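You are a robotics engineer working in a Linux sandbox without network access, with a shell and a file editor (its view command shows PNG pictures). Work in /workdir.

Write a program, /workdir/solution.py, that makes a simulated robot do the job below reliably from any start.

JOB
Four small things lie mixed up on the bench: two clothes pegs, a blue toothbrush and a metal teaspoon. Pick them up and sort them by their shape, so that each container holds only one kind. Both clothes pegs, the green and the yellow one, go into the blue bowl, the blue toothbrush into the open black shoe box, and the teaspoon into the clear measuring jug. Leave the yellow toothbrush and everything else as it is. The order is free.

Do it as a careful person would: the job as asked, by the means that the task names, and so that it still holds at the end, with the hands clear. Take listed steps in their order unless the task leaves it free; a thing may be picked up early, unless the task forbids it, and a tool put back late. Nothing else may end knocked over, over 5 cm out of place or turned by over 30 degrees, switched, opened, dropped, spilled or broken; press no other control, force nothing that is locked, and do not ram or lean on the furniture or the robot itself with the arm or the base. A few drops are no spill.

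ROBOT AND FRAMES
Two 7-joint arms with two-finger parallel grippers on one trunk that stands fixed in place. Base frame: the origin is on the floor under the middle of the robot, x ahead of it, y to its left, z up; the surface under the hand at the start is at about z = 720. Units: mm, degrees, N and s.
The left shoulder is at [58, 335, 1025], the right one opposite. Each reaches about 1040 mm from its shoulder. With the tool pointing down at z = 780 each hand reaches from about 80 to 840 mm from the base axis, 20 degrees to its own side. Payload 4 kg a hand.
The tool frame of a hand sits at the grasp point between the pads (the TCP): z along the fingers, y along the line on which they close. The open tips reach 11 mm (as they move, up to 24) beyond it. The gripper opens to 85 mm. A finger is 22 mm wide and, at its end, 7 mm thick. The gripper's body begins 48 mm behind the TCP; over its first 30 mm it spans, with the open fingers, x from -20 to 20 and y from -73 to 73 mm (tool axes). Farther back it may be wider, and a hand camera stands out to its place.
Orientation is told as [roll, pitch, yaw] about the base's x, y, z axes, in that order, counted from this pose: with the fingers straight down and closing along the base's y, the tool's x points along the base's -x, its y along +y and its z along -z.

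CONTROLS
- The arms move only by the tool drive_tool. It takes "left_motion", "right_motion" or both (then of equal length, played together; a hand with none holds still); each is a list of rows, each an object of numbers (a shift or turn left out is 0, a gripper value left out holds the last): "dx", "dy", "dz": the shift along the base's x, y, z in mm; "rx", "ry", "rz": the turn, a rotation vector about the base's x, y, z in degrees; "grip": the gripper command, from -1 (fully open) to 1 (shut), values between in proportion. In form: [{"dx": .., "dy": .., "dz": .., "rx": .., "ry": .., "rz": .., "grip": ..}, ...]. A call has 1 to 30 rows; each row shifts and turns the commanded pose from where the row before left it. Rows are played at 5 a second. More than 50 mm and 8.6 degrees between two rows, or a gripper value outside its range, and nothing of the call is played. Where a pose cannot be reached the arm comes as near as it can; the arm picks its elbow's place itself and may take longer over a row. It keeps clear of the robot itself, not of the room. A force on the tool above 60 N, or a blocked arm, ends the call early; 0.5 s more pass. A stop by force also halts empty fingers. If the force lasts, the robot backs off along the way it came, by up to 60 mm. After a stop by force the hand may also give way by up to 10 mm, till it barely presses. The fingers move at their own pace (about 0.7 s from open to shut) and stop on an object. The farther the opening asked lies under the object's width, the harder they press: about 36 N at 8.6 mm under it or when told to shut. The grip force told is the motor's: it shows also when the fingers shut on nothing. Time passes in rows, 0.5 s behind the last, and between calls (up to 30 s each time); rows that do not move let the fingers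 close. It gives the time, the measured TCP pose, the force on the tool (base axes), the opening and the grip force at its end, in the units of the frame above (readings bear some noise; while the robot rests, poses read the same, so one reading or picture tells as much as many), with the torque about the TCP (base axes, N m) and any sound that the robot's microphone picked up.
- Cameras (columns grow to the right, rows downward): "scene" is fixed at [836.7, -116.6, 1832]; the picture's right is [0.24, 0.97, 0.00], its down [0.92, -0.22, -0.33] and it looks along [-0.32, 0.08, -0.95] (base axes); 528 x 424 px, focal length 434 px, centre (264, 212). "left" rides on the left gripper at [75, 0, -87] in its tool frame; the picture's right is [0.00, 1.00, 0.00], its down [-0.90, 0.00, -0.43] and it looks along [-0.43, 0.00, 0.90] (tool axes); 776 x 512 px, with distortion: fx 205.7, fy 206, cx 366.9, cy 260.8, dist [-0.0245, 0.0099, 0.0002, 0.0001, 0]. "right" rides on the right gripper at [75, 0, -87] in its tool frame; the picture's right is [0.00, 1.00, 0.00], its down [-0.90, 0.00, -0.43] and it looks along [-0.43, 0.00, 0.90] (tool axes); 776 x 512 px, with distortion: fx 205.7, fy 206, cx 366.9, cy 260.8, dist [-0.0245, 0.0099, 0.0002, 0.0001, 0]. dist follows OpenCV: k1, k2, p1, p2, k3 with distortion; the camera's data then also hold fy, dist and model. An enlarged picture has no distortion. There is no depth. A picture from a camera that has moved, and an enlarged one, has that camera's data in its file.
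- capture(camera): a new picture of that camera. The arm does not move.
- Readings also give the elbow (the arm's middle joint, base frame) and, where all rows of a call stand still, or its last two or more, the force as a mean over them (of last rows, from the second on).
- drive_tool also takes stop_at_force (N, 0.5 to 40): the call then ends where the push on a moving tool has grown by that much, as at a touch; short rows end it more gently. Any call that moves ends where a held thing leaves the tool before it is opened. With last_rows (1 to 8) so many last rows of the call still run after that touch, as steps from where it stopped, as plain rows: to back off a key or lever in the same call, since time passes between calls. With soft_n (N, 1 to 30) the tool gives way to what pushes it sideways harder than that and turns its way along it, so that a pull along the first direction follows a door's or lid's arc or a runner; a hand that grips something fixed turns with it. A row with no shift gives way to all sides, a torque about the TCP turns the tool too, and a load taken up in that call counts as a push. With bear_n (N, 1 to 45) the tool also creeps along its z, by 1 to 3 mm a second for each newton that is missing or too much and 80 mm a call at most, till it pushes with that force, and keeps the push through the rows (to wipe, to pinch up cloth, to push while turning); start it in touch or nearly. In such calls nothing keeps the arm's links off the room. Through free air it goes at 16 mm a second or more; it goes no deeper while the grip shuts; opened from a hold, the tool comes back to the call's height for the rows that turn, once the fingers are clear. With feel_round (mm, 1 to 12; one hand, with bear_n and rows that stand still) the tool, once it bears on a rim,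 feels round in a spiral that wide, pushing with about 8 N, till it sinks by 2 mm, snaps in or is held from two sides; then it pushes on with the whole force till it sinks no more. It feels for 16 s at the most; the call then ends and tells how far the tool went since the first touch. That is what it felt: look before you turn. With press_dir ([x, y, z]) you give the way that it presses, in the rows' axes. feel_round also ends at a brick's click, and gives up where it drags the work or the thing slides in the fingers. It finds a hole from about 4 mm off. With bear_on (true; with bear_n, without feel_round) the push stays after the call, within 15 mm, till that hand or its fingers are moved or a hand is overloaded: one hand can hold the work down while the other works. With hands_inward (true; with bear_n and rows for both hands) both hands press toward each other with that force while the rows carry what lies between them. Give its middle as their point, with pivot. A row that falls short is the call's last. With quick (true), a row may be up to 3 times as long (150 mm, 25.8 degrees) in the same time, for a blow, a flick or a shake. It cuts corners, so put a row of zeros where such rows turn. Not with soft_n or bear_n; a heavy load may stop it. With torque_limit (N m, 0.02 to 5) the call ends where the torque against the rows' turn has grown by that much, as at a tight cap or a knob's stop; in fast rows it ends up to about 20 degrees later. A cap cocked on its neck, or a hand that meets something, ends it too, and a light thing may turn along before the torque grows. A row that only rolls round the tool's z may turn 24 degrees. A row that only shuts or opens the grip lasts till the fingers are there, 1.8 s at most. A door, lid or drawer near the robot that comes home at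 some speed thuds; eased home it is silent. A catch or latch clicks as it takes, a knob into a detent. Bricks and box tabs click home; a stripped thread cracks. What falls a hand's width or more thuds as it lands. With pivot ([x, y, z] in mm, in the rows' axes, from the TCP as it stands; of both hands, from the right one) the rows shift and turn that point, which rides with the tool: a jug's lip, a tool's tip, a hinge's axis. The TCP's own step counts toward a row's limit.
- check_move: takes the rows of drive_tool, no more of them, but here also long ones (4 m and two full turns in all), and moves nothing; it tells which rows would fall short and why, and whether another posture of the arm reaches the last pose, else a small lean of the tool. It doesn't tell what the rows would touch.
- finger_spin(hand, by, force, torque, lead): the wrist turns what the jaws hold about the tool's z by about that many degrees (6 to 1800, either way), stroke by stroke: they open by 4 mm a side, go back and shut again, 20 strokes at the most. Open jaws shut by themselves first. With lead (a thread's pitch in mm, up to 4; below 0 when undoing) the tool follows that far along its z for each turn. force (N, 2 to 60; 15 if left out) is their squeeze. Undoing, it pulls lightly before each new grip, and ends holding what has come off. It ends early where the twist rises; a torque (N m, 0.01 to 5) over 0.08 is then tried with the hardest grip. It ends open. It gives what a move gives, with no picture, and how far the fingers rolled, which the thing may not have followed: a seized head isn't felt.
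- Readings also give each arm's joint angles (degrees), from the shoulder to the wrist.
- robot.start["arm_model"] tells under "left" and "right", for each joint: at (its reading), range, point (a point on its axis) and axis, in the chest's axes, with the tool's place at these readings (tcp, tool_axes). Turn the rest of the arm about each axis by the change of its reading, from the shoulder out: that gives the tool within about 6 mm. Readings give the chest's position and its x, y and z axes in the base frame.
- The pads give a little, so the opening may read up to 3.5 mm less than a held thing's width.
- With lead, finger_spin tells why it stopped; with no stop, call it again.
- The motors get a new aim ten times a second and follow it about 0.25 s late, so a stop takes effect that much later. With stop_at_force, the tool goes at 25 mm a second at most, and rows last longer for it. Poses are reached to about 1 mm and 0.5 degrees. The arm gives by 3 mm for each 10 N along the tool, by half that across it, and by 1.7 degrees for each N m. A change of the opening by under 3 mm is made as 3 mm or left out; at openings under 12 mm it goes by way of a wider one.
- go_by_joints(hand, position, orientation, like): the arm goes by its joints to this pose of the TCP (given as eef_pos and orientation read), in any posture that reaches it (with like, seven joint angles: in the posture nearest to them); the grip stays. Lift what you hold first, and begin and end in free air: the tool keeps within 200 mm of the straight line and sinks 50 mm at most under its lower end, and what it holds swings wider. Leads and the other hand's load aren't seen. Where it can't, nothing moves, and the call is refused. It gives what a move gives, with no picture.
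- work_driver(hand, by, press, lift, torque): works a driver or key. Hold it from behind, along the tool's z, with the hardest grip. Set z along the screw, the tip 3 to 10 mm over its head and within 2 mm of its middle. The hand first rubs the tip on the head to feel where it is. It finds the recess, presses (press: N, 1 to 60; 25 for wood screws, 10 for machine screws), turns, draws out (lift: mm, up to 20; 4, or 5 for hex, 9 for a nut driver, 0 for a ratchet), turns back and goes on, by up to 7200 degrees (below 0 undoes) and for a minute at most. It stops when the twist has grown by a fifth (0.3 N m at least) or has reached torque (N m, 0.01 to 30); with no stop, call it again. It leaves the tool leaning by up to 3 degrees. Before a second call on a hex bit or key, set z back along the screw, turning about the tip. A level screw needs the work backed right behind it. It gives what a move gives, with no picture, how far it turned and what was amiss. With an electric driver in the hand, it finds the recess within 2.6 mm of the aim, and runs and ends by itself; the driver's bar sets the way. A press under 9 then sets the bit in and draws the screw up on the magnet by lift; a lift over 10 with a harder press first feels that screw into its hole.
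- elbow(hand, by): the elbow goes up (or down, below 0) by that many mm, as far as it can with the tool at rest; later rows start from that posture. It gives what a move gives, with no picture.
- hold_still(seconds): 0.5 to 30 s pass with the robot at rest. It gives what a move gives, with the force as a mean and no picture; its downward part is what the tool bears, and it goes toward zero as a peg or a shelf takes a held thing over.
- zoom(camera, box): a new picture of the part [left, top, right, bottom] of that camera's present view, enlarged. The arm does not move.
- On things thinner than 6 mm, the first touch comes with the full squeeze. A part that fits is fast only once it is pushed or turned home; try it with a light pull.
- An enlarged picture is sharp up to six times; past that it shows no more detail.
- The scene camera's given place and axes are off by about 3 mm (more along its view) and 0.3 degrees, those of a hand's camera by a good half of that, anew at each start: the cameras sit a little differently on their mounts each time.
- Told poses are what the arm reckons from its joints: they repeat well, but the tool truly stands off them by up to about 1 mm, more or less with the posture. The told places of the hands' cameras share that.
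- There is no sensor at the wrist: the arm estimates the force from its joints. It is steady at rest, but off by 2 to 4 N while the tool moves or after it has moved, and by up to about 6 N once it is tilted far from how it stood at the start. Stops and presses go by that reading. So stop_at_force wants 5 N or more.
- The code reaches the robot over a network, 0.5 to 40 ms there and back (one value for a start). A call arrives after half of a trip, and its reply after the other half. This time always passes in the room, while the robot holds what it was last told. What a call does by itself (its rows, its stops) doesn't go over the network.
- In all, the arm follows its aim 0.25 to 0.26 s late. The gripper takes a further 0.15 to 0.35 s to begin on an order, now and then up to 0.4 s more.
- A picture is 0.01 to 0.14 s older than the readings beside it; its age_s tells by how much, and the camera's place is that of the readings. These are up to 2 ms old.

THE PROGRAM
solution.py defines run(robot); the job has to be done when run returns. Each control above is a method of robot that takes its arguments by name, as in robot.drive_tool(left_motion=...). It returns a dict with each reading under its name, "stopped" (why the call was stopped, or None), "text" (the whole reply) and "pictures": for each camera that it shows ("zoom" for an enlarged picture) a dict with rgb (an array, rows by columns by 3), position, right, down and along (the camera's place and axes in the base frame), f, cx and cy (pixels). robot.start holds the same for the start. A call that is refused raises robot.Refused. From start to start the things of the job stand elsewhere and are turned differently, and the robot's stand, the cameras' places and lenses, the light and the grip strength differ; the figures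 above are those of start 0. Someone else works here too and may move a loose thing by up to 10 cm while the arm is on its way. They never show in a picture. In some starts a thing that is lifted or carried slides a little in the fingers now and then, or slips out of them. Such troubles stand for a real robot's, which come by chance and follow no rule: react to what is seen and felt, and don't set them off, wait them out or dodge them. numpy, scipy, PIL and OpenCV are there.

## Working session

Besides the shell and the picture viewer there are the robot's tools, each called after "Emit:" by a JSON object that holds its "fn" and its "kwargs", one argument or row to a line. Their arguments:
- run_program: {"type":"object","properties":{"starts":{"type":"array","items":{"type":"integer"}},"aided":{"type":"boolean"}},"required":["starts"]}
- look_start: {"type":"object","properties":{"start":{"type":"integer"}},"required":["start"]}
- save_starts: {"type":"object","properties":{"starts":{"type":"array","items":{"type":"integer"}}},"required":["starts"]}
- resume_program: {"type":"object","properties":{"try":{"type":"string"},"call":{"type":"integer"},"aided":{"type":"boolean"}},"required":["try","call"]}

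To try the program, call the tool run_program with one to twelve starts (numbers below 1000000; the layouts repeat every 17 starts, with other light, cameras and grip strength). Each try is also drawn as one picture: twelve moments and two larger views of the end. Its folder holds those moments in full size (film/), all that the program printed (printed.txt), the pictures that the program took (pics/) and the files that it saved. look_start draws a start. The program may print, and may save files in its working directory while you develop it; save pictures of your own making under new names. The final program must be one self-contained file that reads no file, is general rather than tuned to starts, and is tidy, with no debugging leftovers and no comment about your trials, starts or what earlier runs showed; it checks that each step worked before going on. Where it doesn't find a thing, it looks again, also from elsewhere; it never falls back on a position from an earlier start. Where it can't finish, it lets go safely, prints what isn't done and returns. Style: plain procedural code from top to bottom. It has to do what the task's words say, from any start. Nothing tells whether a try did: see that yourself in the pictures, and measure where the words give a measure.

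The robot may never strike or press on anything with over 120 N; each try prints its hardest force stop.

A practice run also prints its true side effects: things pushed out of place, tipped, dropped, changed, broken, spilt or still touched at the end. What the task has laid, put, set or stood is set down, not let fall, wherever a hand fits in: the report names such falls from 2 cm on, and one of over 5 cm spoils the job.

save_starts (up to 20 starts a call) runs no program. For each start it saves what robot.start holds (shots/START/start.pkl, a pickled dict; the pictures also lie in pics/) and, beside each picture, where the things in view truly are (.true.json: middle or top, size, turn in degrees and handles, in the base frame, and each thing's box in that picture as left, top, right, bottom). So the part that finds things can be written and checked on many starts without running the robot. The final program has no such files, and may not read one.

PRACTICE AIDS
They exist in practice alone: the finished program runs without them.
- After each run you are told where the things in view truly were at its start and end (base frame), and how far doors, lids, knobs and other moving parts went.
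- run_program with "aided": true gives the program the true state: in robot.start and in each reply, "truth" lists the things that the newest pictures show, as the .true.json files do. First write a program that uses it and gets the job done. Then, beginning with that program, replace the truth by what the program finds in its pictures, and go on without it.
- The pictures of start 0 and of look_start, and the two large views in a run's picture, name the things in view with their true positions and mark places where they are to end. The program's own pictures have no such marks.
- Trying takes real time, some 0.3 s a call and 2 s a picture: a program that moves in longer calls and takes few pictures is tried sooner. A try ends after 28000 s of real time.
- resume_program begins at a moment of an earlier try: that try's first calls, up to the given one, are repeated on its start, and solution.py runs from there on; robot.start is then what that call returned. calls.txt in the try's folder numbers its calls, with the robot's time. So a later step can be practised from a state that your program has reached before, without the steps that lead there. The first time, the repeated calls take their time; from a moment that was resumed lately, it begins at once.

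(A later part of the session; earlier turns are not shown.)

View /workdir/dev/a.png

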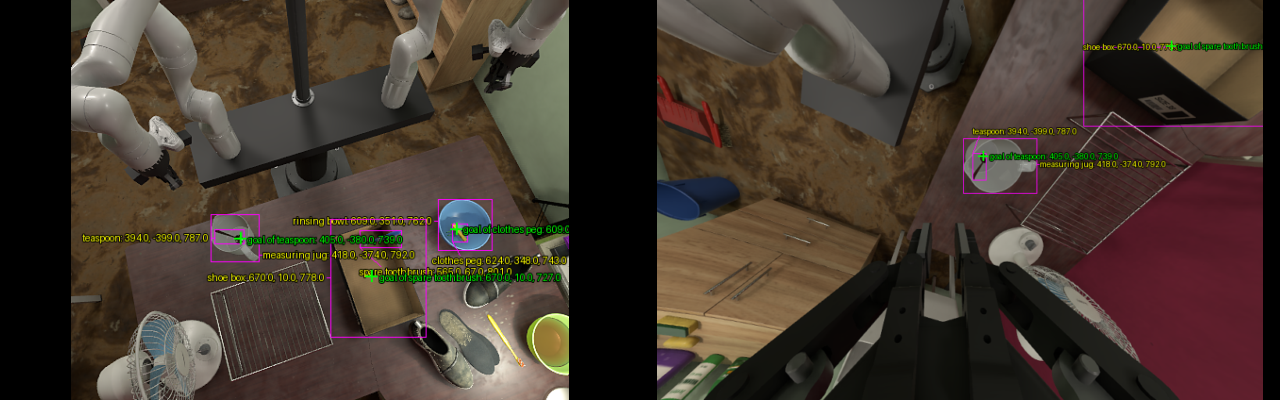

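```bash
cd /workdir && cmp solution.py dev/final_v1.py && wc -l solution.py && cat solution.py | head -420
```

```text
1154 solution.py
"""Sort two clothes pegs, a toothbrush and a teaspoon into the bowl, the shoe box and the jug.

The scene camera finds the containers and the things, and a hand's camera finds each anew from close by.
Each thing is picked up, lowered into its container and then looked for in it; one that is moved or lost
on the way gets another go.

Units are mm, degrees and N, in the base frame. A place is (x, y, heading) on the bench. The dict called
cell holds the robot, its last reply and all that has been found and tried so far.
"""
import cv2
import numpy as np
from scipy import ndimage
from scipy.spatial.transform import Rotation

BENCH = 720.0
AREA_LOW, AREA_HIGH = np.array([180.0, -720.0]), np.array([960.0, 660.0])
UP = np.array([0.0, 0.0, 1.0])
TOOL_DOWN = np.diag([-1.0, 1.0, -1.0])
SIDE = {'left': 1, 'right': -1}
SHOULDER = {'left': np.array([58.0, 335.0]), 'right': np.array([58.0, -335.0])}
PARK = {'left': [300, 430, 1130, 65], 'right': [300, -430, 1130, -65]}
LENS = np.array([75.0, 0.0, -87.0])
SHOULDER_Z, UPPER_ARM, FOREARM, WRIST = 1025.0, 420.0, 314.0, 310.0
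CRUISE = BENCH + 210
# The hands stay around this point, as tall things may stand farther out.
MIDDLE = np.array([450.0, 0.0])
# Where the hands' cameras look in a search; x counts from the bench's front edge.
SEARCH_SPOTS = np.array([(110, -460), (90, -230), (310, -250), (310, -40), (90, 0),
                         (90, 210), (310, 170), (310, 380), (90, 420)])
MOST_GOES, MOST_SEARCHES = 16, 2

GOAL = {'green peg': 'bowl', 'yellow peg': 'bowl', 'toothbrush': 'box', 'teaspoon': 'jug'}
LENGTH = {'green peg': 72.0, 'yellow peg': 72.0, 'toothbrush': 179.0, 'teaspoon': 140.0}
WIDTH = {'green peg': 17.0, 'yellow peg': 17.0, 'toothbrush': 14.0, 'teaspoon': 9.0}

RIM = {'bowl': 84.0, 'box': 116.0, 'jug': 145.0, 'rack': 128.0}
HALF = {'box': np.array([155.5, 95.5]), 'rack': np.array([153.0, 128.0])}
# Outer radius of the round containers at some heights over the bench.
PROFILE = {'bowl': np.array([[4, 47], [12, 55], [20, 61], [30, 67], [45, 74], [60, 79], [84, 85.0]]),
           'jug': np.array([[4, 50], [145, 60.0]])}
OUTER = {'bowl': 85.0, 'jug': 98.0}
WALL = {'bowl': 5.0, 'box': 4.0, 'jug': 3.0}
FLOOR = {None: 0.0, 'bowl': 4.0, 'box': 4.0, 'jug': 4.0, 'rack': 0.0}


def heading(degrees):
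    return np.stack([np.cos(np.radians(degrees)), np.sin(np.radians(degrees))], -1)


def bearing(vector):
    return np.degrees(np.arctan2(vector[1], vector[0]))


def spread(places, points):
    """Bench coordinates of a thing's own points (along, across), for one place or many."""
    places = np.asarray(places, float)[..., None, :]
    along = heading(places[..., 2])
    return places[..., :2] + points[:, :1] * along + points[:, 1:2] * along[..., ::-1] * [-1, 1]


def unspread(place, xy):
    """The own coordinates (along, across) of bench points, for a thing at this place."""
    return (xy - place[:2]) @ heading(place[2] + np.array([0, 90])).T


def turned(axis, degrees):
    """Rotation matrices about the axis 'x', 'y' or 'z'."""
    vectors = np.multiply.outer(degrees, np.eye(3)['xyz'.index(axis)])
    return Rotation.from_rotvec(vectors, degrees=True).as_matrix()


def wrap(degrees, period=360):
    return (degrees + period / 2) % period - period / 2


def lattice(*axes):
    return np.stack(np.meshgrid(*axes, indexing='ij'), -1).astype(float)


def disc(radius):
    size = 2 * int(round(radius)) + 1
    return cv2.getStructuringElement(cv2.MORPH_ELLIPSE, (size, size))


# ---------------------------------------------------------------- seeing

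def project(picture, points):
    offset = points - picture['position']
    depth = np.maximum(offset @ picture['along'], 1e-3)
    x, y = offset @ picture['right'] / depth, offset @ picture['down'] / depth
    if 'dist' in picture:
        k1, k2, p1, p2, k3 = picture['dist']
        r = x * x + y * y
        x, y = x * k + 2 * p1 * x * y + p2 * (r + 2 * x * x), y * k + p1 * (r + 2 * y * y) + 2 * p2 * x * y
    return np.stack([picture['cx'] + picture['f'] * x, picture['cy'] + picture.get('fy', picture['f']) * y], -1)


def behind_fingers(rays, opening):
    """Which rays of a hand camera (tool axes) end on its own gripper."""
    depth = np.maximum(rays[..., 2], 1e-3)
    ahead, aside = -rays[..., 0] / depth, abs(rays[..., 1]) / depth
    fingers = (ahead > 0.52) & (aside < (opening / 2 + 17) / 95 + np.maximum(0, ahead - 0.65))
    gap = aside < (opening / 2 - 3) / 115
    return (fingers & ~gap) | (ahead > 1.0)


def top_view(pictures, low, high, step, tone=0.0, grip=None, arms=()):
    """Lay one camera's pictures onto the bench's plane.

    The layers are log brightness and the log ratios of green to red and to blue, each less the
    bench's own tone. grip is the tool's axes and opening, for a hand's camera; arms are points
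    along the arms, for the scene camera. What they hide counts as not seen.
    """
    cells = lattice(np.arange(low[0], high[0], step), np.arange(low[1], high[1], step), [BENCH])[:, :, 0]
    rgb, seen = np.full(cells.shape, 80, np.float32), np.zeros(cells.shape[:2], bool)
    for picture in pictures:
        pixels = np.clip(project(picture, cells), -9, 9999).astype(np.float32)
        inside = ((pixels > -0.6) & (pixels < np.array(picture['rgb'].shape[1::-1]) - 0.4)).all(-1) & ~seen
        smooth = cv2.GaussianBlur(picture['rgb'].astype(np.float32), (0, 0), 0.6)
        rgb[inside] = cv2.remap(smooth, pixels, None, cv2.INTER_LINEAR, borderMode=cv2.BORDER_REPLICATE)[inside]
        seen |= inside
    eye = pictures[0]['position']
    if grip is not None:
        seen &= ~behind_fingers((cells - eye) @ grip[0], grip[1])
    for point in arms:
        scale = (eye[2] - BENCH) / (eye[2] - point[2])
        row, column = (eye[:2] + scale * (point[:2] - eye[:2]) - low) / step
        seen = cv2.circle(seen.astype(np.uint8), (int(column), int(row)), int(68 * scale / step), 0, -1) > 0
    red, green, blue = np.moveaxis(np.log(rgb + 6), -1, 0)
    layers = np.stack([(red + green + blue) / 3, green - red, green - blue], -1) - np.float32(tone)
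    layers[~seen] = 0
    return {'eye': eye, 'low': np.asarray(low, float), 'step': step, 'seen': seen, 'cells': cells[..., :2],
            'layers': layers, 'light': layers[..., 0], 'green': layers[..., 1], 'yellow': layers[..., 2]}


def bench_tone(picture, grip):
    """The bench's colour as this camera shows it: the commonest one in front of the robot."""
    view = top_view([picture], (330, -450), (620, 450), 4.0, grip=grip)
    colours = view['layers'][view['seen']]
    tone = np.median(colours, 0)
    for _ in range(3):
        apart = np.linalg.norm((colours - tone) * [0.2, 1, 1], axis=1)
        tone = np.median(colours[apart <= np.percentile(apart, 60)], 0)
    return tone


def bench_bounds(view):
    """The bench's corners: its front and left edges are where its colour ends."""
    wood = (abs(blurred(view, view['yellow'], 2)) < 0.1) & (blurred(view, view['green'], 2) < 0.09)
    x, y = view['cells'][:, 0, 0], view['cells'][0, :, 1]
    rows = (wood.sum(1) / np.maximum(view['seen'].sum(1), 1) - 0.5)[x < 480]
    front = x[np.argmin(np.cumsum(rows))]
    strip = (x > front) & (x < front + 400)
    columns = np.where(y > 300, wood[strip].sum(0) - 0.25 * view['seen'][strip].sum(0), 1)
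    return np.array([front, AREA_LOW[1]]), np.array([AREA_HIGH[0], y[np.argmax(np.cumsum(columns))]])


def over_bench(view, bounds, margin):
    return ((view['cells'] > bounds[0] - margin) & (view['cells'] < bounds[1] + margin)).all(-1)


def to_bench(view, xy, height):
    """Where a point at this height over the bench appears in the view."""
    eye = view['eye']
    return eye[:2] + (xy - eye[:2]) * (eye[2] - BENCH) / (eye[2] - BENCH - height)


def from_bench(view, xy, height):
    eye = view['eye']
    return eye[:2] + (xy - eye[:2]) * (eye[2] - BENCH - height) / (eye[2] - BENCH)


def blurred(view, layer, sigma):
    """A smoothed layer, NaN where the view shows nothing."""
    weight = cv2.GaussianBlur(view['seen'].astype(np.float32), (0, 0), sigma / view['step'])
    total = cv2.GaussianBlur((layer * view['seen']).astype(np.float32), (0, 0), sigma / view['step'])
    return np.where(view['seen'], total / np.maximum(weight, 1e-3), np.nan)


def sample(view, layer, xy):
    index = np.moveaxis((xy - view['low']) / view['step'], -1, 0)
    return ndimage.map_coordinates(layer, index, order=1, cval=np.nan)


def mean_seen(values, least):
    """Mean of the values that were seen; it shrinks where under that share of them were."""
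    return np.nansum(values, -1) / np.maximum(np.isfinite(values).sum(-1), least * values.shape[-1])


def climb(score, place, steps):
    """Improve a place by trying its neighbours, at each (mm, degrees) step in turn."""
    for shift, turn in steps:
        near = np.arange(-2, 3)
        trials = place + lattice(near * shift, near * shift, near * turn if turn else [0]).reshape(-1, 3)
        place = trials[np.argmax(score(trials))]
    return place


def paint(view, name):
    """Mask of the colour that this thing has."""
    light, green, yellow = view['light'], view['green'], view['yellow']
    if name == 'green peg':
        return (green > 0.36) & (yellow > 0.14) & (yellow < green + 0.25)
    if name == 'yellow peg':
        return (yellow > 0.52) & (light > -0.1) & (green > -0.2) & (green < 0.3)
    return (green > 0.26) & (yellow < -0.13)


def coloured(view):
    return paint(view, 'green peg') | paint(view, 'yellow peg') | paint(view, 'toothbrush')


def outline(view, name, places):
    """Points and outward normals of a container's outline in the view; of the box or rack, its rim."""
    if name in HALF:
        shares = np.linspace(-0.92, 0.92, 14)
        normals = np.repeat([[1.0, 0], [-1, 0], [0, 1], [0, -1]], len(shares), 0)
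        rim = (normals + np.tile(shares, 4)[:, None] * abs(normals[:, ::-1])) * (HALF[name] - 1.5)
        return to_bench(view, spread(places, rim), RIM[name]), spread(places * [0, 0, 1], normals)
    normals = heading(np.arange(0, 360, 7.5))
    rings = np.stack([to_bench(view, places[..., None, :2] + radius * normals, height)
                      for height, radius in PROFILE[name][[0, len(PROFILE[name]) // 2, -1]]])
    outermost = np.argmax((rings * normals).sum(-1), 0)
    return np.take_along_axis(rings, outermost[None, ..., None], 0)[0], normals


def silhouette(view, name, place, margin):
    """Mask of what a container covers in the view."""
    points = outline(view, name, place)[0]
    if name in HALF:
        corners = spread(place, lattice([-1, 1], [-1, 1]).reshape(-1, 2) * HALF[name])
        points = np.r_[corners, to_bench(view, corners, RIM[name])]
    hull = cv2.convexHull(((points - view['low']) / view['step'])[:, ::-1].round().astype(np.int32))
    mask = cv2.fillConvexPoly(np.zeros(view['seen'].shape, np.uint8), hull, 1)
    return (cv2.dilate if margin > 0 else cv2.erode)(mask, disc(abs(margin) / view['step'])) > 0


def find_fixture(view, name, low, high, known, least):
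    """The place between these corners at which a fixture's outline fits best, or None.

    One near the known place is preferred. An outline of which under the least share is seen counts for less.
    """
    if name == 'box':
        layer = np.clip(view['yellow'], 0, 0.3) / 0.3
    elif name == 'bowl':
        layer = np.clip(view['green'] - view['yellow'] - 0.3, 0, 0.6) / 0.6
    elif name == 'rack':
        wires = np.nan_to_num(blurred(view, view['green'], 1.8) - blurred(view, view['green'], 7))
        layer = cv2.morphologyEx(np.clip(wires / 0.02 - 0.7, 0, 1), cv2.MORPH_CLOSE, disc(14 / view['step']))
    else:
        layer = np.where(coloured(view), 0, np.clip(view['green'], -0.1, 0.25)) / 0.15

    def scorer(gap):
        smooth = blurred(view, layer, gap * 0.6)

        def score(places):
            points, normals = outline(view, name, places)
            drop = sample(view, smooth, points - gap * normals) - sample(view, smooth, points + gap * normals)
            return mean_seen(np.tanh(2 * drop), least)
        return score

    spots = lattice(np.arange(low[0], high[0], 12), np.arange(low[1], high[1], 12)).reshape(-1, 2)
    spots = spots[~(sample(view, blurred(view, layer, 15), to_bench(view, spots, RIM[name])) < 0.4)]
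    if not len(spots):
        return None
    turn = float(name in HALF)
    angles = [0] if name not in HALF else np.arange(0, 180, 9) if known is None else known[2] + np.arange(-36, 37, 9)
    coarse, fine = scorer(14), scorer(4)
    starts = np.concatenate([np.c_[spots, np.full(len(spots), angle)] for angle in angles])
    scores = np.concatenate([coarse(part) for part in np.array_split(starts, len(angles))])
    fits = []
    while len(fits) < 5 and len(starts):
        start = starts[np.argmax(scores)]
        place = climb(coarse, start, [(4, 2.5 * turn)])
        fits.append(climb(fine, place, [(3, 1.2 * turn), (1.2, 0.5 * turn), (0.5, 0.2 * turn)]))
        others = np.linalg.norm(starts[:, :2] - start[:2], axis=1) > 30
        starts, scores = starts[others], scores[others]
    scores = fine(np.array(fits))
    if known is not None:
        scores += 0.05 - np.minimum(np.linalg.norm((fits - known)[:, :2], axis=1) / 500, 0.1)
    return fits[np.argmax(scores)] if scores.max() > (0.4 if name == 'rack' else 0.6) else None


def find_painted(view, name, painted, allowed):
    """A peg or the toothbrush: the best long patch of its colour. The toothbrush heads for its bristles."""
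    step = view['step']
    labels, count = ndimage.label(cv2.morphologyEx(painted.astype(np.uint8), cv2.MORPH_CLOSE, disc(6 / step)))
    brink = ~ndimage.binary_erosion(view['seen'], iterations=3)
    best, best_fit = None, 0
    for label in 1 + np.flatnonzero(np.bincount(labels.ravel(), minlength=count + 1)[1:] * step ** 2 > 150):
        patch = labels == label
        pale = name == 'yellow peg' and np.percentile(view['yellow'][patch], 70) < 0.62
        if pale or brink[patch].any() or allowed[patch].mean() < 0.7:
            continue
        points = from_bench(view, view['cells'][patch], 6)
        middle = points.mean(0)
        axes = np.linalg.svd(points - middle, full_matrices=False)[2]
        own = (points - middle) @ axes.T
        (first, near), (last, far) = np.percentile(own, [0.2, 99.8], axis=0)
        share = (last - first + step) / LENGTH[name]
        if not 0.25 < share < 1.25 or not 4 < far - near < 36:
            continue
        if -first > last:
            axes, first, last = -axes, -last, -first
        along = first + LENGTH[name] / 2 if name == 'toothbrush' and share > 0.75 else (first + last) / 2
        if min(share, 1 / share) > best_fit:
            best_fit = min(share, 1 / share)
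            best = {'place': np.r_[middle + along * axes[0], bearing(axes[0])], 'whole': share > 0.78}
    return best


def oddness(view):
    """From 0 to 1, how far each spot differs from its surroundings, painted things aside."""
    step = view['step']
    shrink = max(1, int(round(4 / step)))
    small = np.clip(view['layers'][::shrink, ::shrink] * [60, 200, 200] + 128, 0, 255).astype(np.uint8)
    ground = cv2.medianBlur(np.ascontiguousarray(small), 2 * int(34 / (shrink * step)) + 1).astype(np.float32)
    ground = (cv2.resize(ground, view['seen'].shape[::-1]) - 128) / [60, 200, 200]
    apart = cv2.GaussianBlur(view['layers'], (0, 0), 0.8 / step) - ground
    odd = np.tanh((np.linalg.norm(apart / [0.6, 0.13, 0.2], axis=-1)) ** 2)
    odd[cv2.dilate(coloured(view).astype(np.uint8), disc(4 / step)) > 0] = 0
    return odd


def find_spoon(view, allowed):
    """The teaspoon, heading for its scoop: a spoon's shape that differs from its surroundings."""
    step = view['step']
    odd = blurred(view, oddness(view), 1.5)
    glitter = blurred(view, abs(blurred(view, view['light'], 1) - blurred(view, view['light'], 4)), 2)

    stem = np.c_[np.linspace(-66, 18, 15), np.zeros(15)]
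    flank = np.c_[np.zeros(15), np.linspace(8.5, 6.5, 15)]
    around = heading(np.linspace(-140, 140, 18))
    scoop = [47, 0] + np.r_[around * [19, 11], around[::2] * [10, 6]]
    beyond = np.r_[[47, 0] + around * [28, 19], [[-75, 0], [-78, 0], [-81, 0]]]

    def score(places):
        def value(layer, points, height, unseen):
            return np.nan_to_num(sample(view, layer, to_bench(view, spread(places, points), height)), nan=unseen)
        rise = np.interp(stem[:, :1], [-70, 18], [1, 13])
        sides = np.maximum(value(odd, stem + flank, rise, 1), value(odd, stem - flank, rise, 1))
        handle = (value(odd, stem, rise, 0) - sides).mean(-1)
        bowl = value(odd, scoop, 10, 0).mean(-1) - 1.4 * value(odd, beyond, 10, 0.7).mean(-1)
        shine = np.minimum(value(glitter, scoop, 10, 0).mean(-1) / 0.12, 1)
        return np.sqrt(np.maximum(handle, 0) * np.maximum(bowl, 0)) * shine

    blobs = np.nan_to_num(blurred(view, np.nan_to_num(odd), 8) - blurred(view, np.nan_to_num(odd), 24))
    peaks = (blobs == ndimage.maximum_filter(blobs, int(14 / step))) & (blobs > 0.08) & allowed
    spots = from_bench(view, view['cells'][peaks][np.argsort(-blobs[peaks])[:80]], 10)
    if not len(spots):
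        return None
    angles = np.arange(0, 360, 3.0)
    starts = np.array([np.c_[spot - 47 * heading(angles), angles] for spot in spots])
    scores = score(starts)
    starts = starts[np.arange(len(spots)), scores.argmax(1)][np.argsort(-scores.max(1))[:8]]
    fits = np.array([climb(score, start, [(2.5, 2), (1.5, 1), (0.6, 0.5)]) for start in starts])
    scores = score(fits)
    return {'place': fits[np.argmax(scores)], 'whole': scores.max() > 0.54} if scores.max() > 0.45 else None


def metal_in_jug(view, place):
    """Whether something dark or shining shows against the jug's milky inside."""
    inside = np.linalg.norm(from_bench(view, view['cells'], RIM['jug']) - place[:2], axis=-1) < 48
    inside &= view['seen']
    if not inside.any():
        return False
    apart = (view['layers'][inside] - np.median(view['layers'][inside], 0)) / [0.55, 0.25, 0.3]
    return np.count_nonzero(np.linalg.norm(apart, axis=1) > 1) * view['step'] ** 2 > 200


def find_thing(view, name, fixtures, allowed):
    """Look for a small thing where that mask allows, but not on the fixtures that look like it."""
    apart = view['seen']
    for alike in {'toothbrush': ['bowl'], 'teaspoon': ['jug', 'rack']}.get(name, []):
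        if alike in fixtures:
            apart = apart & ~silhouette(view, alike, fixtures[alike], -10 if alike == 'rack' else 9)
    if name == 'teaspoon':
        return find_spoon(view, allowed & apart)
    return find_painted(view, name, paint(view, name) & apart, allowed)


def still_there(view, name, place):
    """Whether what the view shows of a thing's middle line is covered by it, and the line beyond its ends is not."""
    marks = oddness(view) > 0.7 if name == 'teaspoon' else paint(view, name)
    marks = np.where(view['seen'], cv2.dilate(marks.astype(np.uint8), disc(5 / view['step'])), np.nan)
    half = LENGTH[name] / 2
    shares = []
    for along in (np.arange(8 - half, half - (24 if name == 'toothbrush' else 8), 2),
                  np.outer([-1, 1], half + np.arange(16, 30, 2)).ravel()):
        values = sample(view, marks, to_bench(view, spread(place, np.c_[along, 0 * along]), 8))
        shares.append(mean_seen(values, 0.05))
    return shares[0] > 0.25 and shares[1] < 0.45


def find_clutter(view, bounds, fixtures):
    """A map of the distance to other bulky things, which show as wide grey patches."""
    step = view['step']
    grey = (blurred(view, view['green'], 1) > 0.115) & over_bench(view, bounds, -12)
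    for name, place in fixtures.items():
        grey &= ~silhouette(view, name, place, 45 if name == 'jug' else 8)
    grey = cv2.morphologyEx(grey.astype(np.uint8), cv2.MORPH_OPEN, disc(18 / step))
    away = np.minimum(cv2.distanceTransform(1 - grey, cv2.DIST_L2, 3), 999) * step
    return {'low': view['low'], 'step': step, 'away': away}


# ---------------------------------------------------------------- planning

def tip_reach(opening):
    """How far the finger tips reach beyond the TCP."""
    return np.sqrt(57.5 ** 2 - (opening / 2 - 5.7) ** 2) - 33


def hand_points(opening):
    """Points on the outside of the hand and its camera, in the tool frame."""
    tip, pad = tip_reach(opening), opening / 2
    knuckle = np.interp(opening, [30, 85], [66, 73])
    # Each cross-section is an octagon: its z, the corner on the x side, the corner on the y side.
    sections = np.array([[-200, 40, 17, 17, 40], [-103, 39, 16, 16, 39], [-85, 30, 30, 15, 42], [-72, 20, 30, 14, knuckle],
                         [tip - 46, 19.5, pad + 14, 14, pad + 30], [tip - 7, 11, pad + 7, 11, pad + 14],
```

```bash
cd /workdir && sed -n 420,800p solution.py
```

```text
                         [tip - 46, 19.5, pad + 14, 14, pad + 30], [tip - 7, 11, pad + 7, 11, pad + 14],
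                         [tip - 3, 11, pad, 11, pad + 7], [tip, 11, pad, 11, pad + 7]])
    parts = []
    for z in np.r_[sections[:, 0], np.arange(-112, tip - 10, 9)]:
        x1, y1, x2, y2 = (np.interp(z, sections[:, 0], column) for column in sections.T[1:])
        quarter = np.array([[x1, 0, z], [x1, y1 / 2, z], [x1, y1, z], [x2, y2, z], [0, y2, z]])
        parts.append(np.unique((quarter * lattice([-1, 1], [-1, 1], [1])).reshape(-1, 3), axis=0))
    for x, y, z in (((65, 95), 15, (-86, -118)), ((-62, -30), 20, (-86, -122)), ((30, 75), 46, (-138, -172))):
        parts.append(lattice(np.linspace(*x, 3), [-y, 0, y], z).reshape(-1, 3))
    return np.concatenate(parts)


def underside(name):
    """Points on a small thing as it lies, in its own frame."""
    if name == 'teaspoon':
        return np.array([[-70, 0, 0], [-25, 0, 6], [17, 0, 12], [45, 0, 0], [48, -14, 9], [48, 14, 9], [70, 0, 9.0]])
    return lattice(np.linspace(-0.5, 0.5, 7) * LENGTH[name], [-WIDTH[name] / 2, WIDTH[name] / 2], [0]).reshape(-1, 3)


def beyond(own, half):
    """Signed distance of points from a rectangle with these half sizes."""
    over = abs(own) - half
    return np.linalg.norm(np.maximum(over, 0), axis=-1) + np.minimum(over.max(-1), 0)


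def wall_distance(name, place, xy):
    """Signed distance on the bench from a fixture's rim."""
    if name in HALF:
        return beyond(unspread(place, xy), HALF[name])
    return np.linalg.norm(xy - place[:2], axis=-1) - PROFILE[name][-1, 1]


def holder(cell, xy):
    """The fixture within whose rim this point lies, or None."""
    return next((name for name, place in cell['fixtures'].items() if wall_distance(name, place, xy) < -4), None)


def room(cell, points, inside, own):
    """How much room each point has. All under a rim counts as solid, but for the container worked in."""
    xy, height = points[..., :2], points[..., 2] - BENCH

    def gap(aside, top):
        return beyond(np.maximum(np.stack([aside, height - top], -1) + 500, 0), 500)

    gaps = [np.full(height.shape, 200.0)]
    for name, place in cell['fixtures'].items():
        aside = wall_distance(name, place, xy)
        if name in PROFILE:
            radius = aside + PROFILE[name][-1, 1]
            aside = radius - np.interp(height, *PROFILE[name].T) if name == inside else radius - OUTER[name]
        gaps.append(gap(-aside - WALL[name] if name == inside and name in WALL else aside, RIM[name]))
    for name, thing in cell['things'].items():
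        if name != own:
            spot = unspread(thing['place'], xy)
            spot[..., 1] = np.maximum(abs(spot[..., 1]) - 9 * (name == 'teaspoon') * (spot[..., 0] > 22), 0)
            aside = beyond(spot, np.array([LENGTH[name], WIDTH[name]]) / 2)
            gaps.append(2 + 2 * gap(aside, 15 + FLOOR[inside]))
    # Clutter is only known roughly, so it is shunned but rules nothing out.
    away = np.nan_to_num(sample(cell['clutter'], cell['clutter']['away'], xy), nan=200)
    return np.minimum(np.min(gaps, 0), np.maximum(gap(away, 110), 5))


def in_reach(hand, positions, axes):
    """Whether the arm gets to these poses and up from them, without being folded, stretched or bent to its limit."""
    positions = np.stack([positions, np.maximum(positions, [-np.inf, -np.inf, CRUISE])])
    wrists = positions - WRIST * axes[..., 2] - np.r_[SHOULDER[hand], SHOULDER_Z]
    span = np.linalg.norm(wrists, axis=-1)
    forearm = np.arccos(np.clip((span ** 2 + FOREARM ** 2 - UPPER_ARM ** 2) / (2 * span * FOREARM), -1, 1))
    bend = np.arccos(np.clip((wrists * axes[..., 2]).sum(-1) / span, -1, 1)) - forearm
    return ((span > 250) & (span < 724) & (np.degrees(bend) < 102)).all(0)


def wrist_roll(hand, positions, axes):
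    """The yaw of tool poses, and the yaw at which the arm's last joint stands mid-range there."""
    wrists = positions - WRIST * axes[..., 2]
    yaw = np.degrees(np.arctan2(-axes[..., 1, 0] - axes[..., 0, 1], axes[..., 1, 1] - axes[..., 0, 0]))
    return yaw, bearing((wrists[..., :2] - SHOULDER[hand]).T) + SIDE[hand] * 168


def best_poses(cell, hand, positions, axes, cost, points, inside, own):
    """The cheapest few (cost, index) among poses that are in reach and leave these tool points room.

    A point's fourth number is how much less room it needs than the others.
    """
    usable = in_reach(hand, positions, axes)
    cost = cost + np.maximum(abs(wrap(np.subtract(*wrist_roll(hand, positions, axes)))) - 120, 0) / 30
    order = np.array([index for index in np.argsort(cost) if usable[index] and np.isfinite(cost[index])], int)
    best = []
    for first in range(0, len(order), 150):
        part = order[first:first + 150]
        if len(best) == 8 and cost[part[0]] > best[-1][0]:
            break
        placed = positions[part, None] + points[:, :3] @ axes[part].transpose(0, 2, 1)
        least = (room(cell, placed, inside, own) + points[:, 3]).min(1)
        total = cost[part] + np.maximum(18 - least, 0) ** 2 / 25
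        best = sorted(best + list(zip(total[least > 3], part[least > 3])))[:8]
    return best


def plan_grasps(cell, hand, name):
    """Ways to take a thing with this hand, best first."""
    place = cell['things'][name]['place']
    inside = holder(cell, place[:2])
    # The spoon is taken near its handle's end with the hand leaning that way, so that it can hang into the jug.
    if name == 'teaspoon':
        offsets, offset_cost, liked_pitch = [-26, -34, -17, -6], [0, 0, 1, 2.4], -40
    elif name == 'toothbrush':
        offsets, offset_cost, liked_pitch = [0, -15, 15, -35, 30, -55], [0, 0.3, 0.5, 1.2, 1.5, 3], 0
    else:
        offsets, offset_cost, liked_pitch = [0, 10, -10], [0, 1.5, 1.5], 0
    needs = np.outer([5, 45, 110], turned('y', liked_pitch) @ UP) + [offsets[0], 0, 0]
    styles = [(0, WIDTH[name], WIDTH[name] + 26, 0), (0, WIDTH[name], WIDTH[name] + 14, 0.8)]
    if 'peg' in name:
        styles.append((90, LENGTH[name], 85, 4))
    grasps = []
    for across, width, opening, style_cost in styles:
        choices = lattice([0] if across else range(len(offsets)), [0, -15, 15], [0, -8, 8, -16, 16],
                          [0, -12, 12, -22, 22, -32, 32, -40, 40], [0, 180]).reshape(-1, 5)
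        choice, twist, roll, pitch, flip = choices.T
        offset = np.take(offsets, choice.astype(int))
        tilt = turned('y', pitch) @ turned('z', flip) @ TOOL_DOWN
        own_axes = turned('z', across + twist) @ turned('x', roll) @ tilt
        points = hand_points(opening)
        lowest = (own_axes[:, 2] @ points.T).min(1)
        closing = (tip_reach(width) - tip_reach(opening)) * -own_axes[:, 2, 2]
        own = np.c_[offset, 0 * offset, 0 * offset] - tip_reach(width) * own_axes[..., 2]
        own[:, 2] = closing + 0.3 - lowest

        # Both pads have to reach well down the thing's sides.
        corners = lattice([-width / 2, width / 2], [-11, 11], [tip_reach(width)])[:, :, 0, [1, 0, 2]]
        pads = own[:, None, None] + np.einsum('nij,pcj->npci', own_axes, corners)
        bite = (top_of(name, pads[..., 0]) - pads[..., 2]).max(2).min(1)

        camera_low = own[:, 2] + own_axes[:, 2] @ LENS < 75
        astray = abs(pitch - liked_pitch)
        pitch_cost = np.where(astray < 10, astray, abs(pitch) + 1.5 * abs(liked_pitch)) / 15
        cost = (style_cost + np.take(offset_cost, choice.astype(int)) + pitch_cost + 1.5 * camera_low
                + (roll / 8) ** 2 + 1.5 * (twist / 15) ** 2 + np.maximum(6 - bite, 0))
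        cost[(bite < 4) | ((twist != 0) & bool(across))] = np.inf
        axes = turned('z', place[2]) @ own_axes
        positions = own @ turned('z', place[2]).T + np.r_[place[:2], BENCH + FLOOR[inside]]
        for total, k in best_poses(cell, hand, positions, axes, cost, np.c_[points, np.zeros(len(points))], inside, name):
            square = turned('z', across) @ tilt[k]
            seat = np.r_[offset[k] - tip_reach(width) * square[0, 2], -tip_reach(width) * square[1, 2], own[k, 2]]
            grasps.append({'cost': total, 'position': positions[k], 'axes': axes[k], 'opening': opening,
                           'width': width, 'closing': closing[k], 'tilt': tilt[k], 'centre': -seat @ square,
                           'shape': (underside(name) - seat) @ square, 'needs': (needs - seat) @ square})
    return sorted(grasps, key=lambda grasp: grasp['cost'])[:8]


def top_of(name, along):
    """How high a small thing's top lies over the bench, at these points along it."""
    if name == 'teaspoon':
        return np.interp(along, [-70, -50, 17, 45, 70], [1.5, 4.3, 14, 4, 9])
    return np.full(np.shape(along), 10.0)


def plan_drags(cell, hand, name):
    """Poses with the shut fingers on a hemmed-in thing, best first, each with the shift that draws it clear."""
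    place = cell['things'][name]['place']
    inside = holder(cell, place[:2])
    floor = BENCH + FLOOR[inside]
    offset, yaw, lean, edge = lattice(np.arange(-2, 3) * LENGTH[name] / 6, np.arange(0, 360, 15),
                                      [0, -15, 15, -30, 30], [15, 4]).reshape(-1, 4).T
    axes = turned('z', yaw) @ turned('y', lean) @ TOOL_DOWN
    # A leaning tip sets its lower edge down just behind the thing's crest, or else on it.
    tips = np.c_[-edge * np.sign(lean), 0 * lean, np.full(len(lean), tip_reach(0))]
    contacts = np.c_[spread(place, np.c_[offset, 0 * offset]), floor + top_of(name, offset)]
    positions = contacts - np.einsum('nij,nj->ni', axes, tips)
    cost = abs(offset + 25 * (name == 'teaspoon')) / 20 + abs(lean) / 30 + (15 - edge) / 4
    points = hand_points(0)

    body = np.c_[spread(place, underside(name)[:, :2]), np.full(len(underside(name)), floor + 5)]
    shifts = np.multiply.outer([30, 50, 75], np.c_[heading(np.arange(0, 360, 15)), np.zeros(24)]).reshape(-1, 3)
    ways = np.multiply.outer(np.linspace(0, 1, 6), shifts)[:, :, None]
    gaps = room(cell, body + ways, inside, name).min(-1)
    gain = np.minimum(gaps[-1], 80) + 5 * (gaps.min(0) - gaps[0]) - np.linalg.norm(shifts, axis=1) / 10
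    gain[body[:, 0].min() + shifts[:, 0] < cell['bounds'][0][0] + 25] = -np.inf
    drags = []
    for total, k in best_poses(cell, hand, positions, axes, cost, np.c_[points, np.zeros(len(points))], inside, name):
        free = room(cell, positions[k] + points @ axes[k].T + ways, inside, name).min((0, 2)) > 3
        free &= in_reach(hand, positions[k] + shifts, axes[k])
        if free.any():
            drags.append({'cost': total, 'position': positions[k], 'axes': axes[k],
                          'shift': shifts[np.argmax(np.where(free, gain, -np.inf))]})
    return drags


def release_opening(grasp):
    return min(grasp['width'] + 10, 85)


def plan_set_downs(cell, hand, name, grasp, goal, most_drop):
    """Poses in which to let go of the held thing, best first: in its container, or else on a free spot."""
    front = cell['bounds'][0][0]
    if goal == 'jug':
        spots, slopes = lattice([-4, -10, -16, -22], [0]), [58, 52, 64, 70]
    elif goal:
        spots, slopes = lattice([0, -10, 10], [0, -12, 12, -30, 30]), [0, -12, 12, -22, 22]
    else:
        spots, slopes = lattice(np.arange(front + 50, 620, 25), np.arange(-225, 301, 25)), [0]
    spots = spots.reshape(-1, 2)
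    choice, yaw, slope, drop = lattice(range(len(spots)), np.arange(0, 360, 15), slopes,
                                       np.arange(0, most_drop + 1, 5)).reshape(-1, 4).T
    spots = spots[choice.astype(int)]
    axes = turned('z', yaw) @ turned('y', slope) @ grasp['tilt']
    middles = cell['fixtures'][goal][:2] + np.einsum('nij,nj->ni', turned('z', yaw)[:, :2, :2], spots) if goal else spots
    points = hand_points(release_opening(grasp))
    lowest = (axes[:, 2] @ np.r_[grasp['shape'], points].T).min(1)
    positions = np.c_[middles - axes[:, :2] @ grasp['centre'], BENCH + FLOOR[goal] + drop - lowest]

    # The wrist is best kept over the bench's middle, where nothing tall stands.
    outward = np.linalg.norm((positions - WRIST * axes[..., 2])[:, :2] - MIDDLE, axis=1)
    cost = abs(slope - slopes[0]) / 12 + drop / 3 + np.maximum(outward - 300, 0) / 80
    if goal in ('bowl', 'box'):
        cost += np.linalg.norm(spots, axis=1) / 20
    if goal == 'box':
        cost += abs(wrap(yaw - cell['fixtures'][goal][2], 180)) / 30
    if not goal:
        # A free spot is well on the bench and leaves room for the best grasp.
        needed = positions[:, None] + grasp['needs'] @ axes.transpose(0, 2, 1)
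        cost += np.maximum([70, 70, 95] - room(cell, needed, None, name), 0).max(1) / 6
        cost += np.linalg.norm(needed[:, -1, :2] - MIDDLE + [0, 30], axis=1) / 100
        inward = positions[:, 0] + (axes[:, 0] @ grasp['shape'].T).min(1) - front
        cost += np.where(inward < 35, np.inf, np.maximum(90 - inward, 0) / 40)
    slack = np.r_[np.zeros(len(points)), np.full(len(grasp['shape']), 10 if goal == 'bowl' else 3)]
    points = np.c_[np.r_[points, grasp['shape']], slack]
    return [{'cost': total, 'position': positions[k], 'axes': axes[k], 'middle': middles[k]}
            for total, k in best_poses(cell, hand, positions, axes, cost, points, goal, name)]


# ---------------------------------------------------------------- moving

def pose(cell, hand):
    turn = Rotation.from_euler('xyz', cell['now'][hand + '_orientation'], degrees=True)
    return np.array(cell['now'][hand + '_eef_pos'], float), turn.as_matrix() @ TOOL_DOWN


def opening_of(cell, hand):
    return cell['now'][hand + '_gripper_width']


def waypoint(hand, position, axes, last_joint=0.0):
    """A pose as (x, y, z, yaw, tilt about x, tilt about y), with the yaw counted within the last joint's range."""
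    yaw, middle = wrist_roll(hand, position, axes)
    middle -= SIDE[hand] * last_joint
    tilt = Rotation.from_matrix(axes @ TOOL_DOWN @ turned('z', -yaw)).as_rotvec(degrees=True)
    return np.r_[position, middle + wrap(yaw - middle), tilt[:2]]


def here(cell, hand):
    return waypoint(hand, *pose(cell, hand), cell['now'][hand + '_joint angles'][6])


def axes_along(way):
    tilts = Rotation.from_rotvec(np.c_[way[:, 4:], np.zeros(len(way))], degrees=True).as_matrix()
    return tilts @ turned('z', way[:, 3]) @ TOOL_DOWN


def rows_through(corners, shift=40.0, turn=7.2):
    """Rows that lead straight from each waypoint to the next, in steps of at most this size."""
    way = [corners[0]]
    for end in corners[1:]:
        leg = end - way[-1]
        count = np.ceil(max(np.linalg.norm(leg[:3]) / shift, np.linalg.norm(leg[3:]) / turn, 0.1))
        way += list(np.linspace(way[-1], end, int(count) + 1)[1:])
    way = np.array(way)
    axes = axes_along(way)
    turns = Rotation.from_matrix(axes[1:] @ axes[:-1].transpose(0, 2, 1)).as_rotvec(degrees=True)
    steps = np.c_[np.diff(way[:, :3], axis=0), turns]
    return [dict(zip(('dx', 'dy', 'dz', 'rx', 'ry', 'rz'), step)) for step in steps.tolist()]


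def drive(cell, hand, rows, **options):
    """Play rows; tells whether they ran to their end."""
    for first in range(0, len(rows), 30):
        cell['now'] = cell['robot'].drive_tool(**{hand + '_motion': rows[first:first + 30]}, **options)
        if cell['now']['stopped']:
            return False
    return True


def set_opening(cell, hand, opening):
    drive(cell, hand, [{'grip': 1 - opening / 42.5}])


def shift_hand(cell, hand, shift, step=40.0, **options):
    start = here(cell, hand)
    return drive(cell, hand, rows_through([start, start + np.r_[shift, 0, 0, 0]], step), **options)


def rise(cell, hand):
    shift_hand(cell, hand, UP * max(CRUISE - pose(cell, hand)[0][2], 0), 25)


def feel_to(cell, hand, position, axes):
    """Go slowly and straight to a pose, but stop at a touch; tells whether the hand got there."""
    start, end = here(cell, hand), waypoint(hand, position, axes)
    end[3] = start[3] + wrap(end[3] - start[3])
    drive(cell, hand, rows_through([start, end], 10), stop_at_force=9)
    return np.linalg.norm(pose(cell, hand)[0] - position) < 4


def route(cell, hand, position, axes):
    """Waypoints up and across to over a pose, so high that the hand and its load clear every rim."""
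    start, end = here(cell, hand), waypoint(hand, position, axes)
    points = np.r_[hand_points(30), cell['load'][hand]['shape']] if hand in cell['load'] else hand_points(30)
    lowest = (axes_along(np.linspace(start, end, 12))[:, 2] @ points.T).min()
    corners = np.array([start, start, end])
    corners[1:, 2] = np.maximum(corners[1:, 2], max(CRUISE, BENCH + max(RIM.values()) + 25 - lowest))
    return corners


def swing(cell, hand, x, y, z, yaw):
    """Go by the joints to an upright pose high over the bench, ending with the elbow up and the arm untwisted."""
    outward = SIDE[hand] * bearing([x, y] - SHOULDER[hand])
    like = np.array([-outward, 15, 0, 95, 0, 70, wrap(180 + outward - SIDE[hand] * yaw)])
    try:
        cell['now'] = cell['robot'].go_by_joints(hand=hand, position=[x, y, z], orientation=[0, 0, wrap(yaw)],
                                                 like=like.tolist())
    except cell['robot'].Refused as refusal:
        print(f'The {hand} arm keeps its posture: {refusal}')


def arm_twist(cell, hand):
    return abs(cell['now'][hand + '_joint angles'][2])


def travel(cell, hand, position, axes):
    """Take the hand to over a pose; tells whether it got there. An arm that stays short starts afresh from its side."""
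    for attempt in range(3):
        if attempt == 2 and pose(cell, hand)[0][2] > CRUISE - 30:
            swing(cell, hand, *PARK[hand])
        corners = route(cell, hand, position, axes)
        if not drive(cell, hand, rows_through(corners)):
            return False
        now, now_axes = pose(cell, hand)
        if np.linalg.norm(now - corners[-1, :3]) < 5 and Rotation.from_matrix(now_axes @ axes.T).magnitude() < 0.04:
            return True
    return False


def first_reachable(cell, hand, plans):
    """The first of these plans whose pose the arm can truly get to, or None."""
    for plan in plans:
        corners = route(cell, hand, plan['position'], plan['axes'])
        rows = rows_through([*corners, waypoint(hand, plan['position'], plan['axes'])], 120, 22)
        answer = cell['robot'].check_move(**{hand + '_motion': rows[:30]})['text']
        if 'fall short' not in answer:
            return plan
    return None


def park(cell, hand):
    """Put the hand aside, clear of the bench and of the scene camera's view."""
    position, axes = np.array(PARK[hand][:3], float), turned('z', PARK[hand][3]) @ TOOL_DOWN
    if np.linalg.norm(pose(cell, hand)[0] - position) > 15:
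        travel(cell, hand, position, axes)
        if arm_twist(cell, hand) > 60:
            swing(cell, hand, *PARK[hand])


# ---------------------------------------------------------------- looking

def is_sorted(cell, name):
    return name in cell['things'] and holder(cell, cell['things'][name]['place'][:2]) == GOAL[name]


def sight(cell, view, name):
    """Look for a thing in a view: on the bench, within the arms' reach, and not where it was sought in vain."""
    distances = [np.linalg.norm(view['cells'] - shoulder, axis=-1) for shoulder in SHOULDER.values()]
    allowed = over_bench(view, cell['bounds'], [20, -25]) & (np.minimum(*distances) < 780)
    allowed &= np.linalg.norm(view['cells'] - MIDDLE, axis=-1) < 560
    for container in set(GOAL.values()) & set(cell['fixtures']):
        allowed |= wall_distance(container, cell['fixtures'][container], view['cells']) < -10
    if view['from'] == 'scene':
        for spot in cell['in vain'][name]:
            allowed &= np.linalg.norm(view['cells'] - spot, axis=-1) > 60
    return find_thing(view, name, cell['fixtures'], allowed)
```

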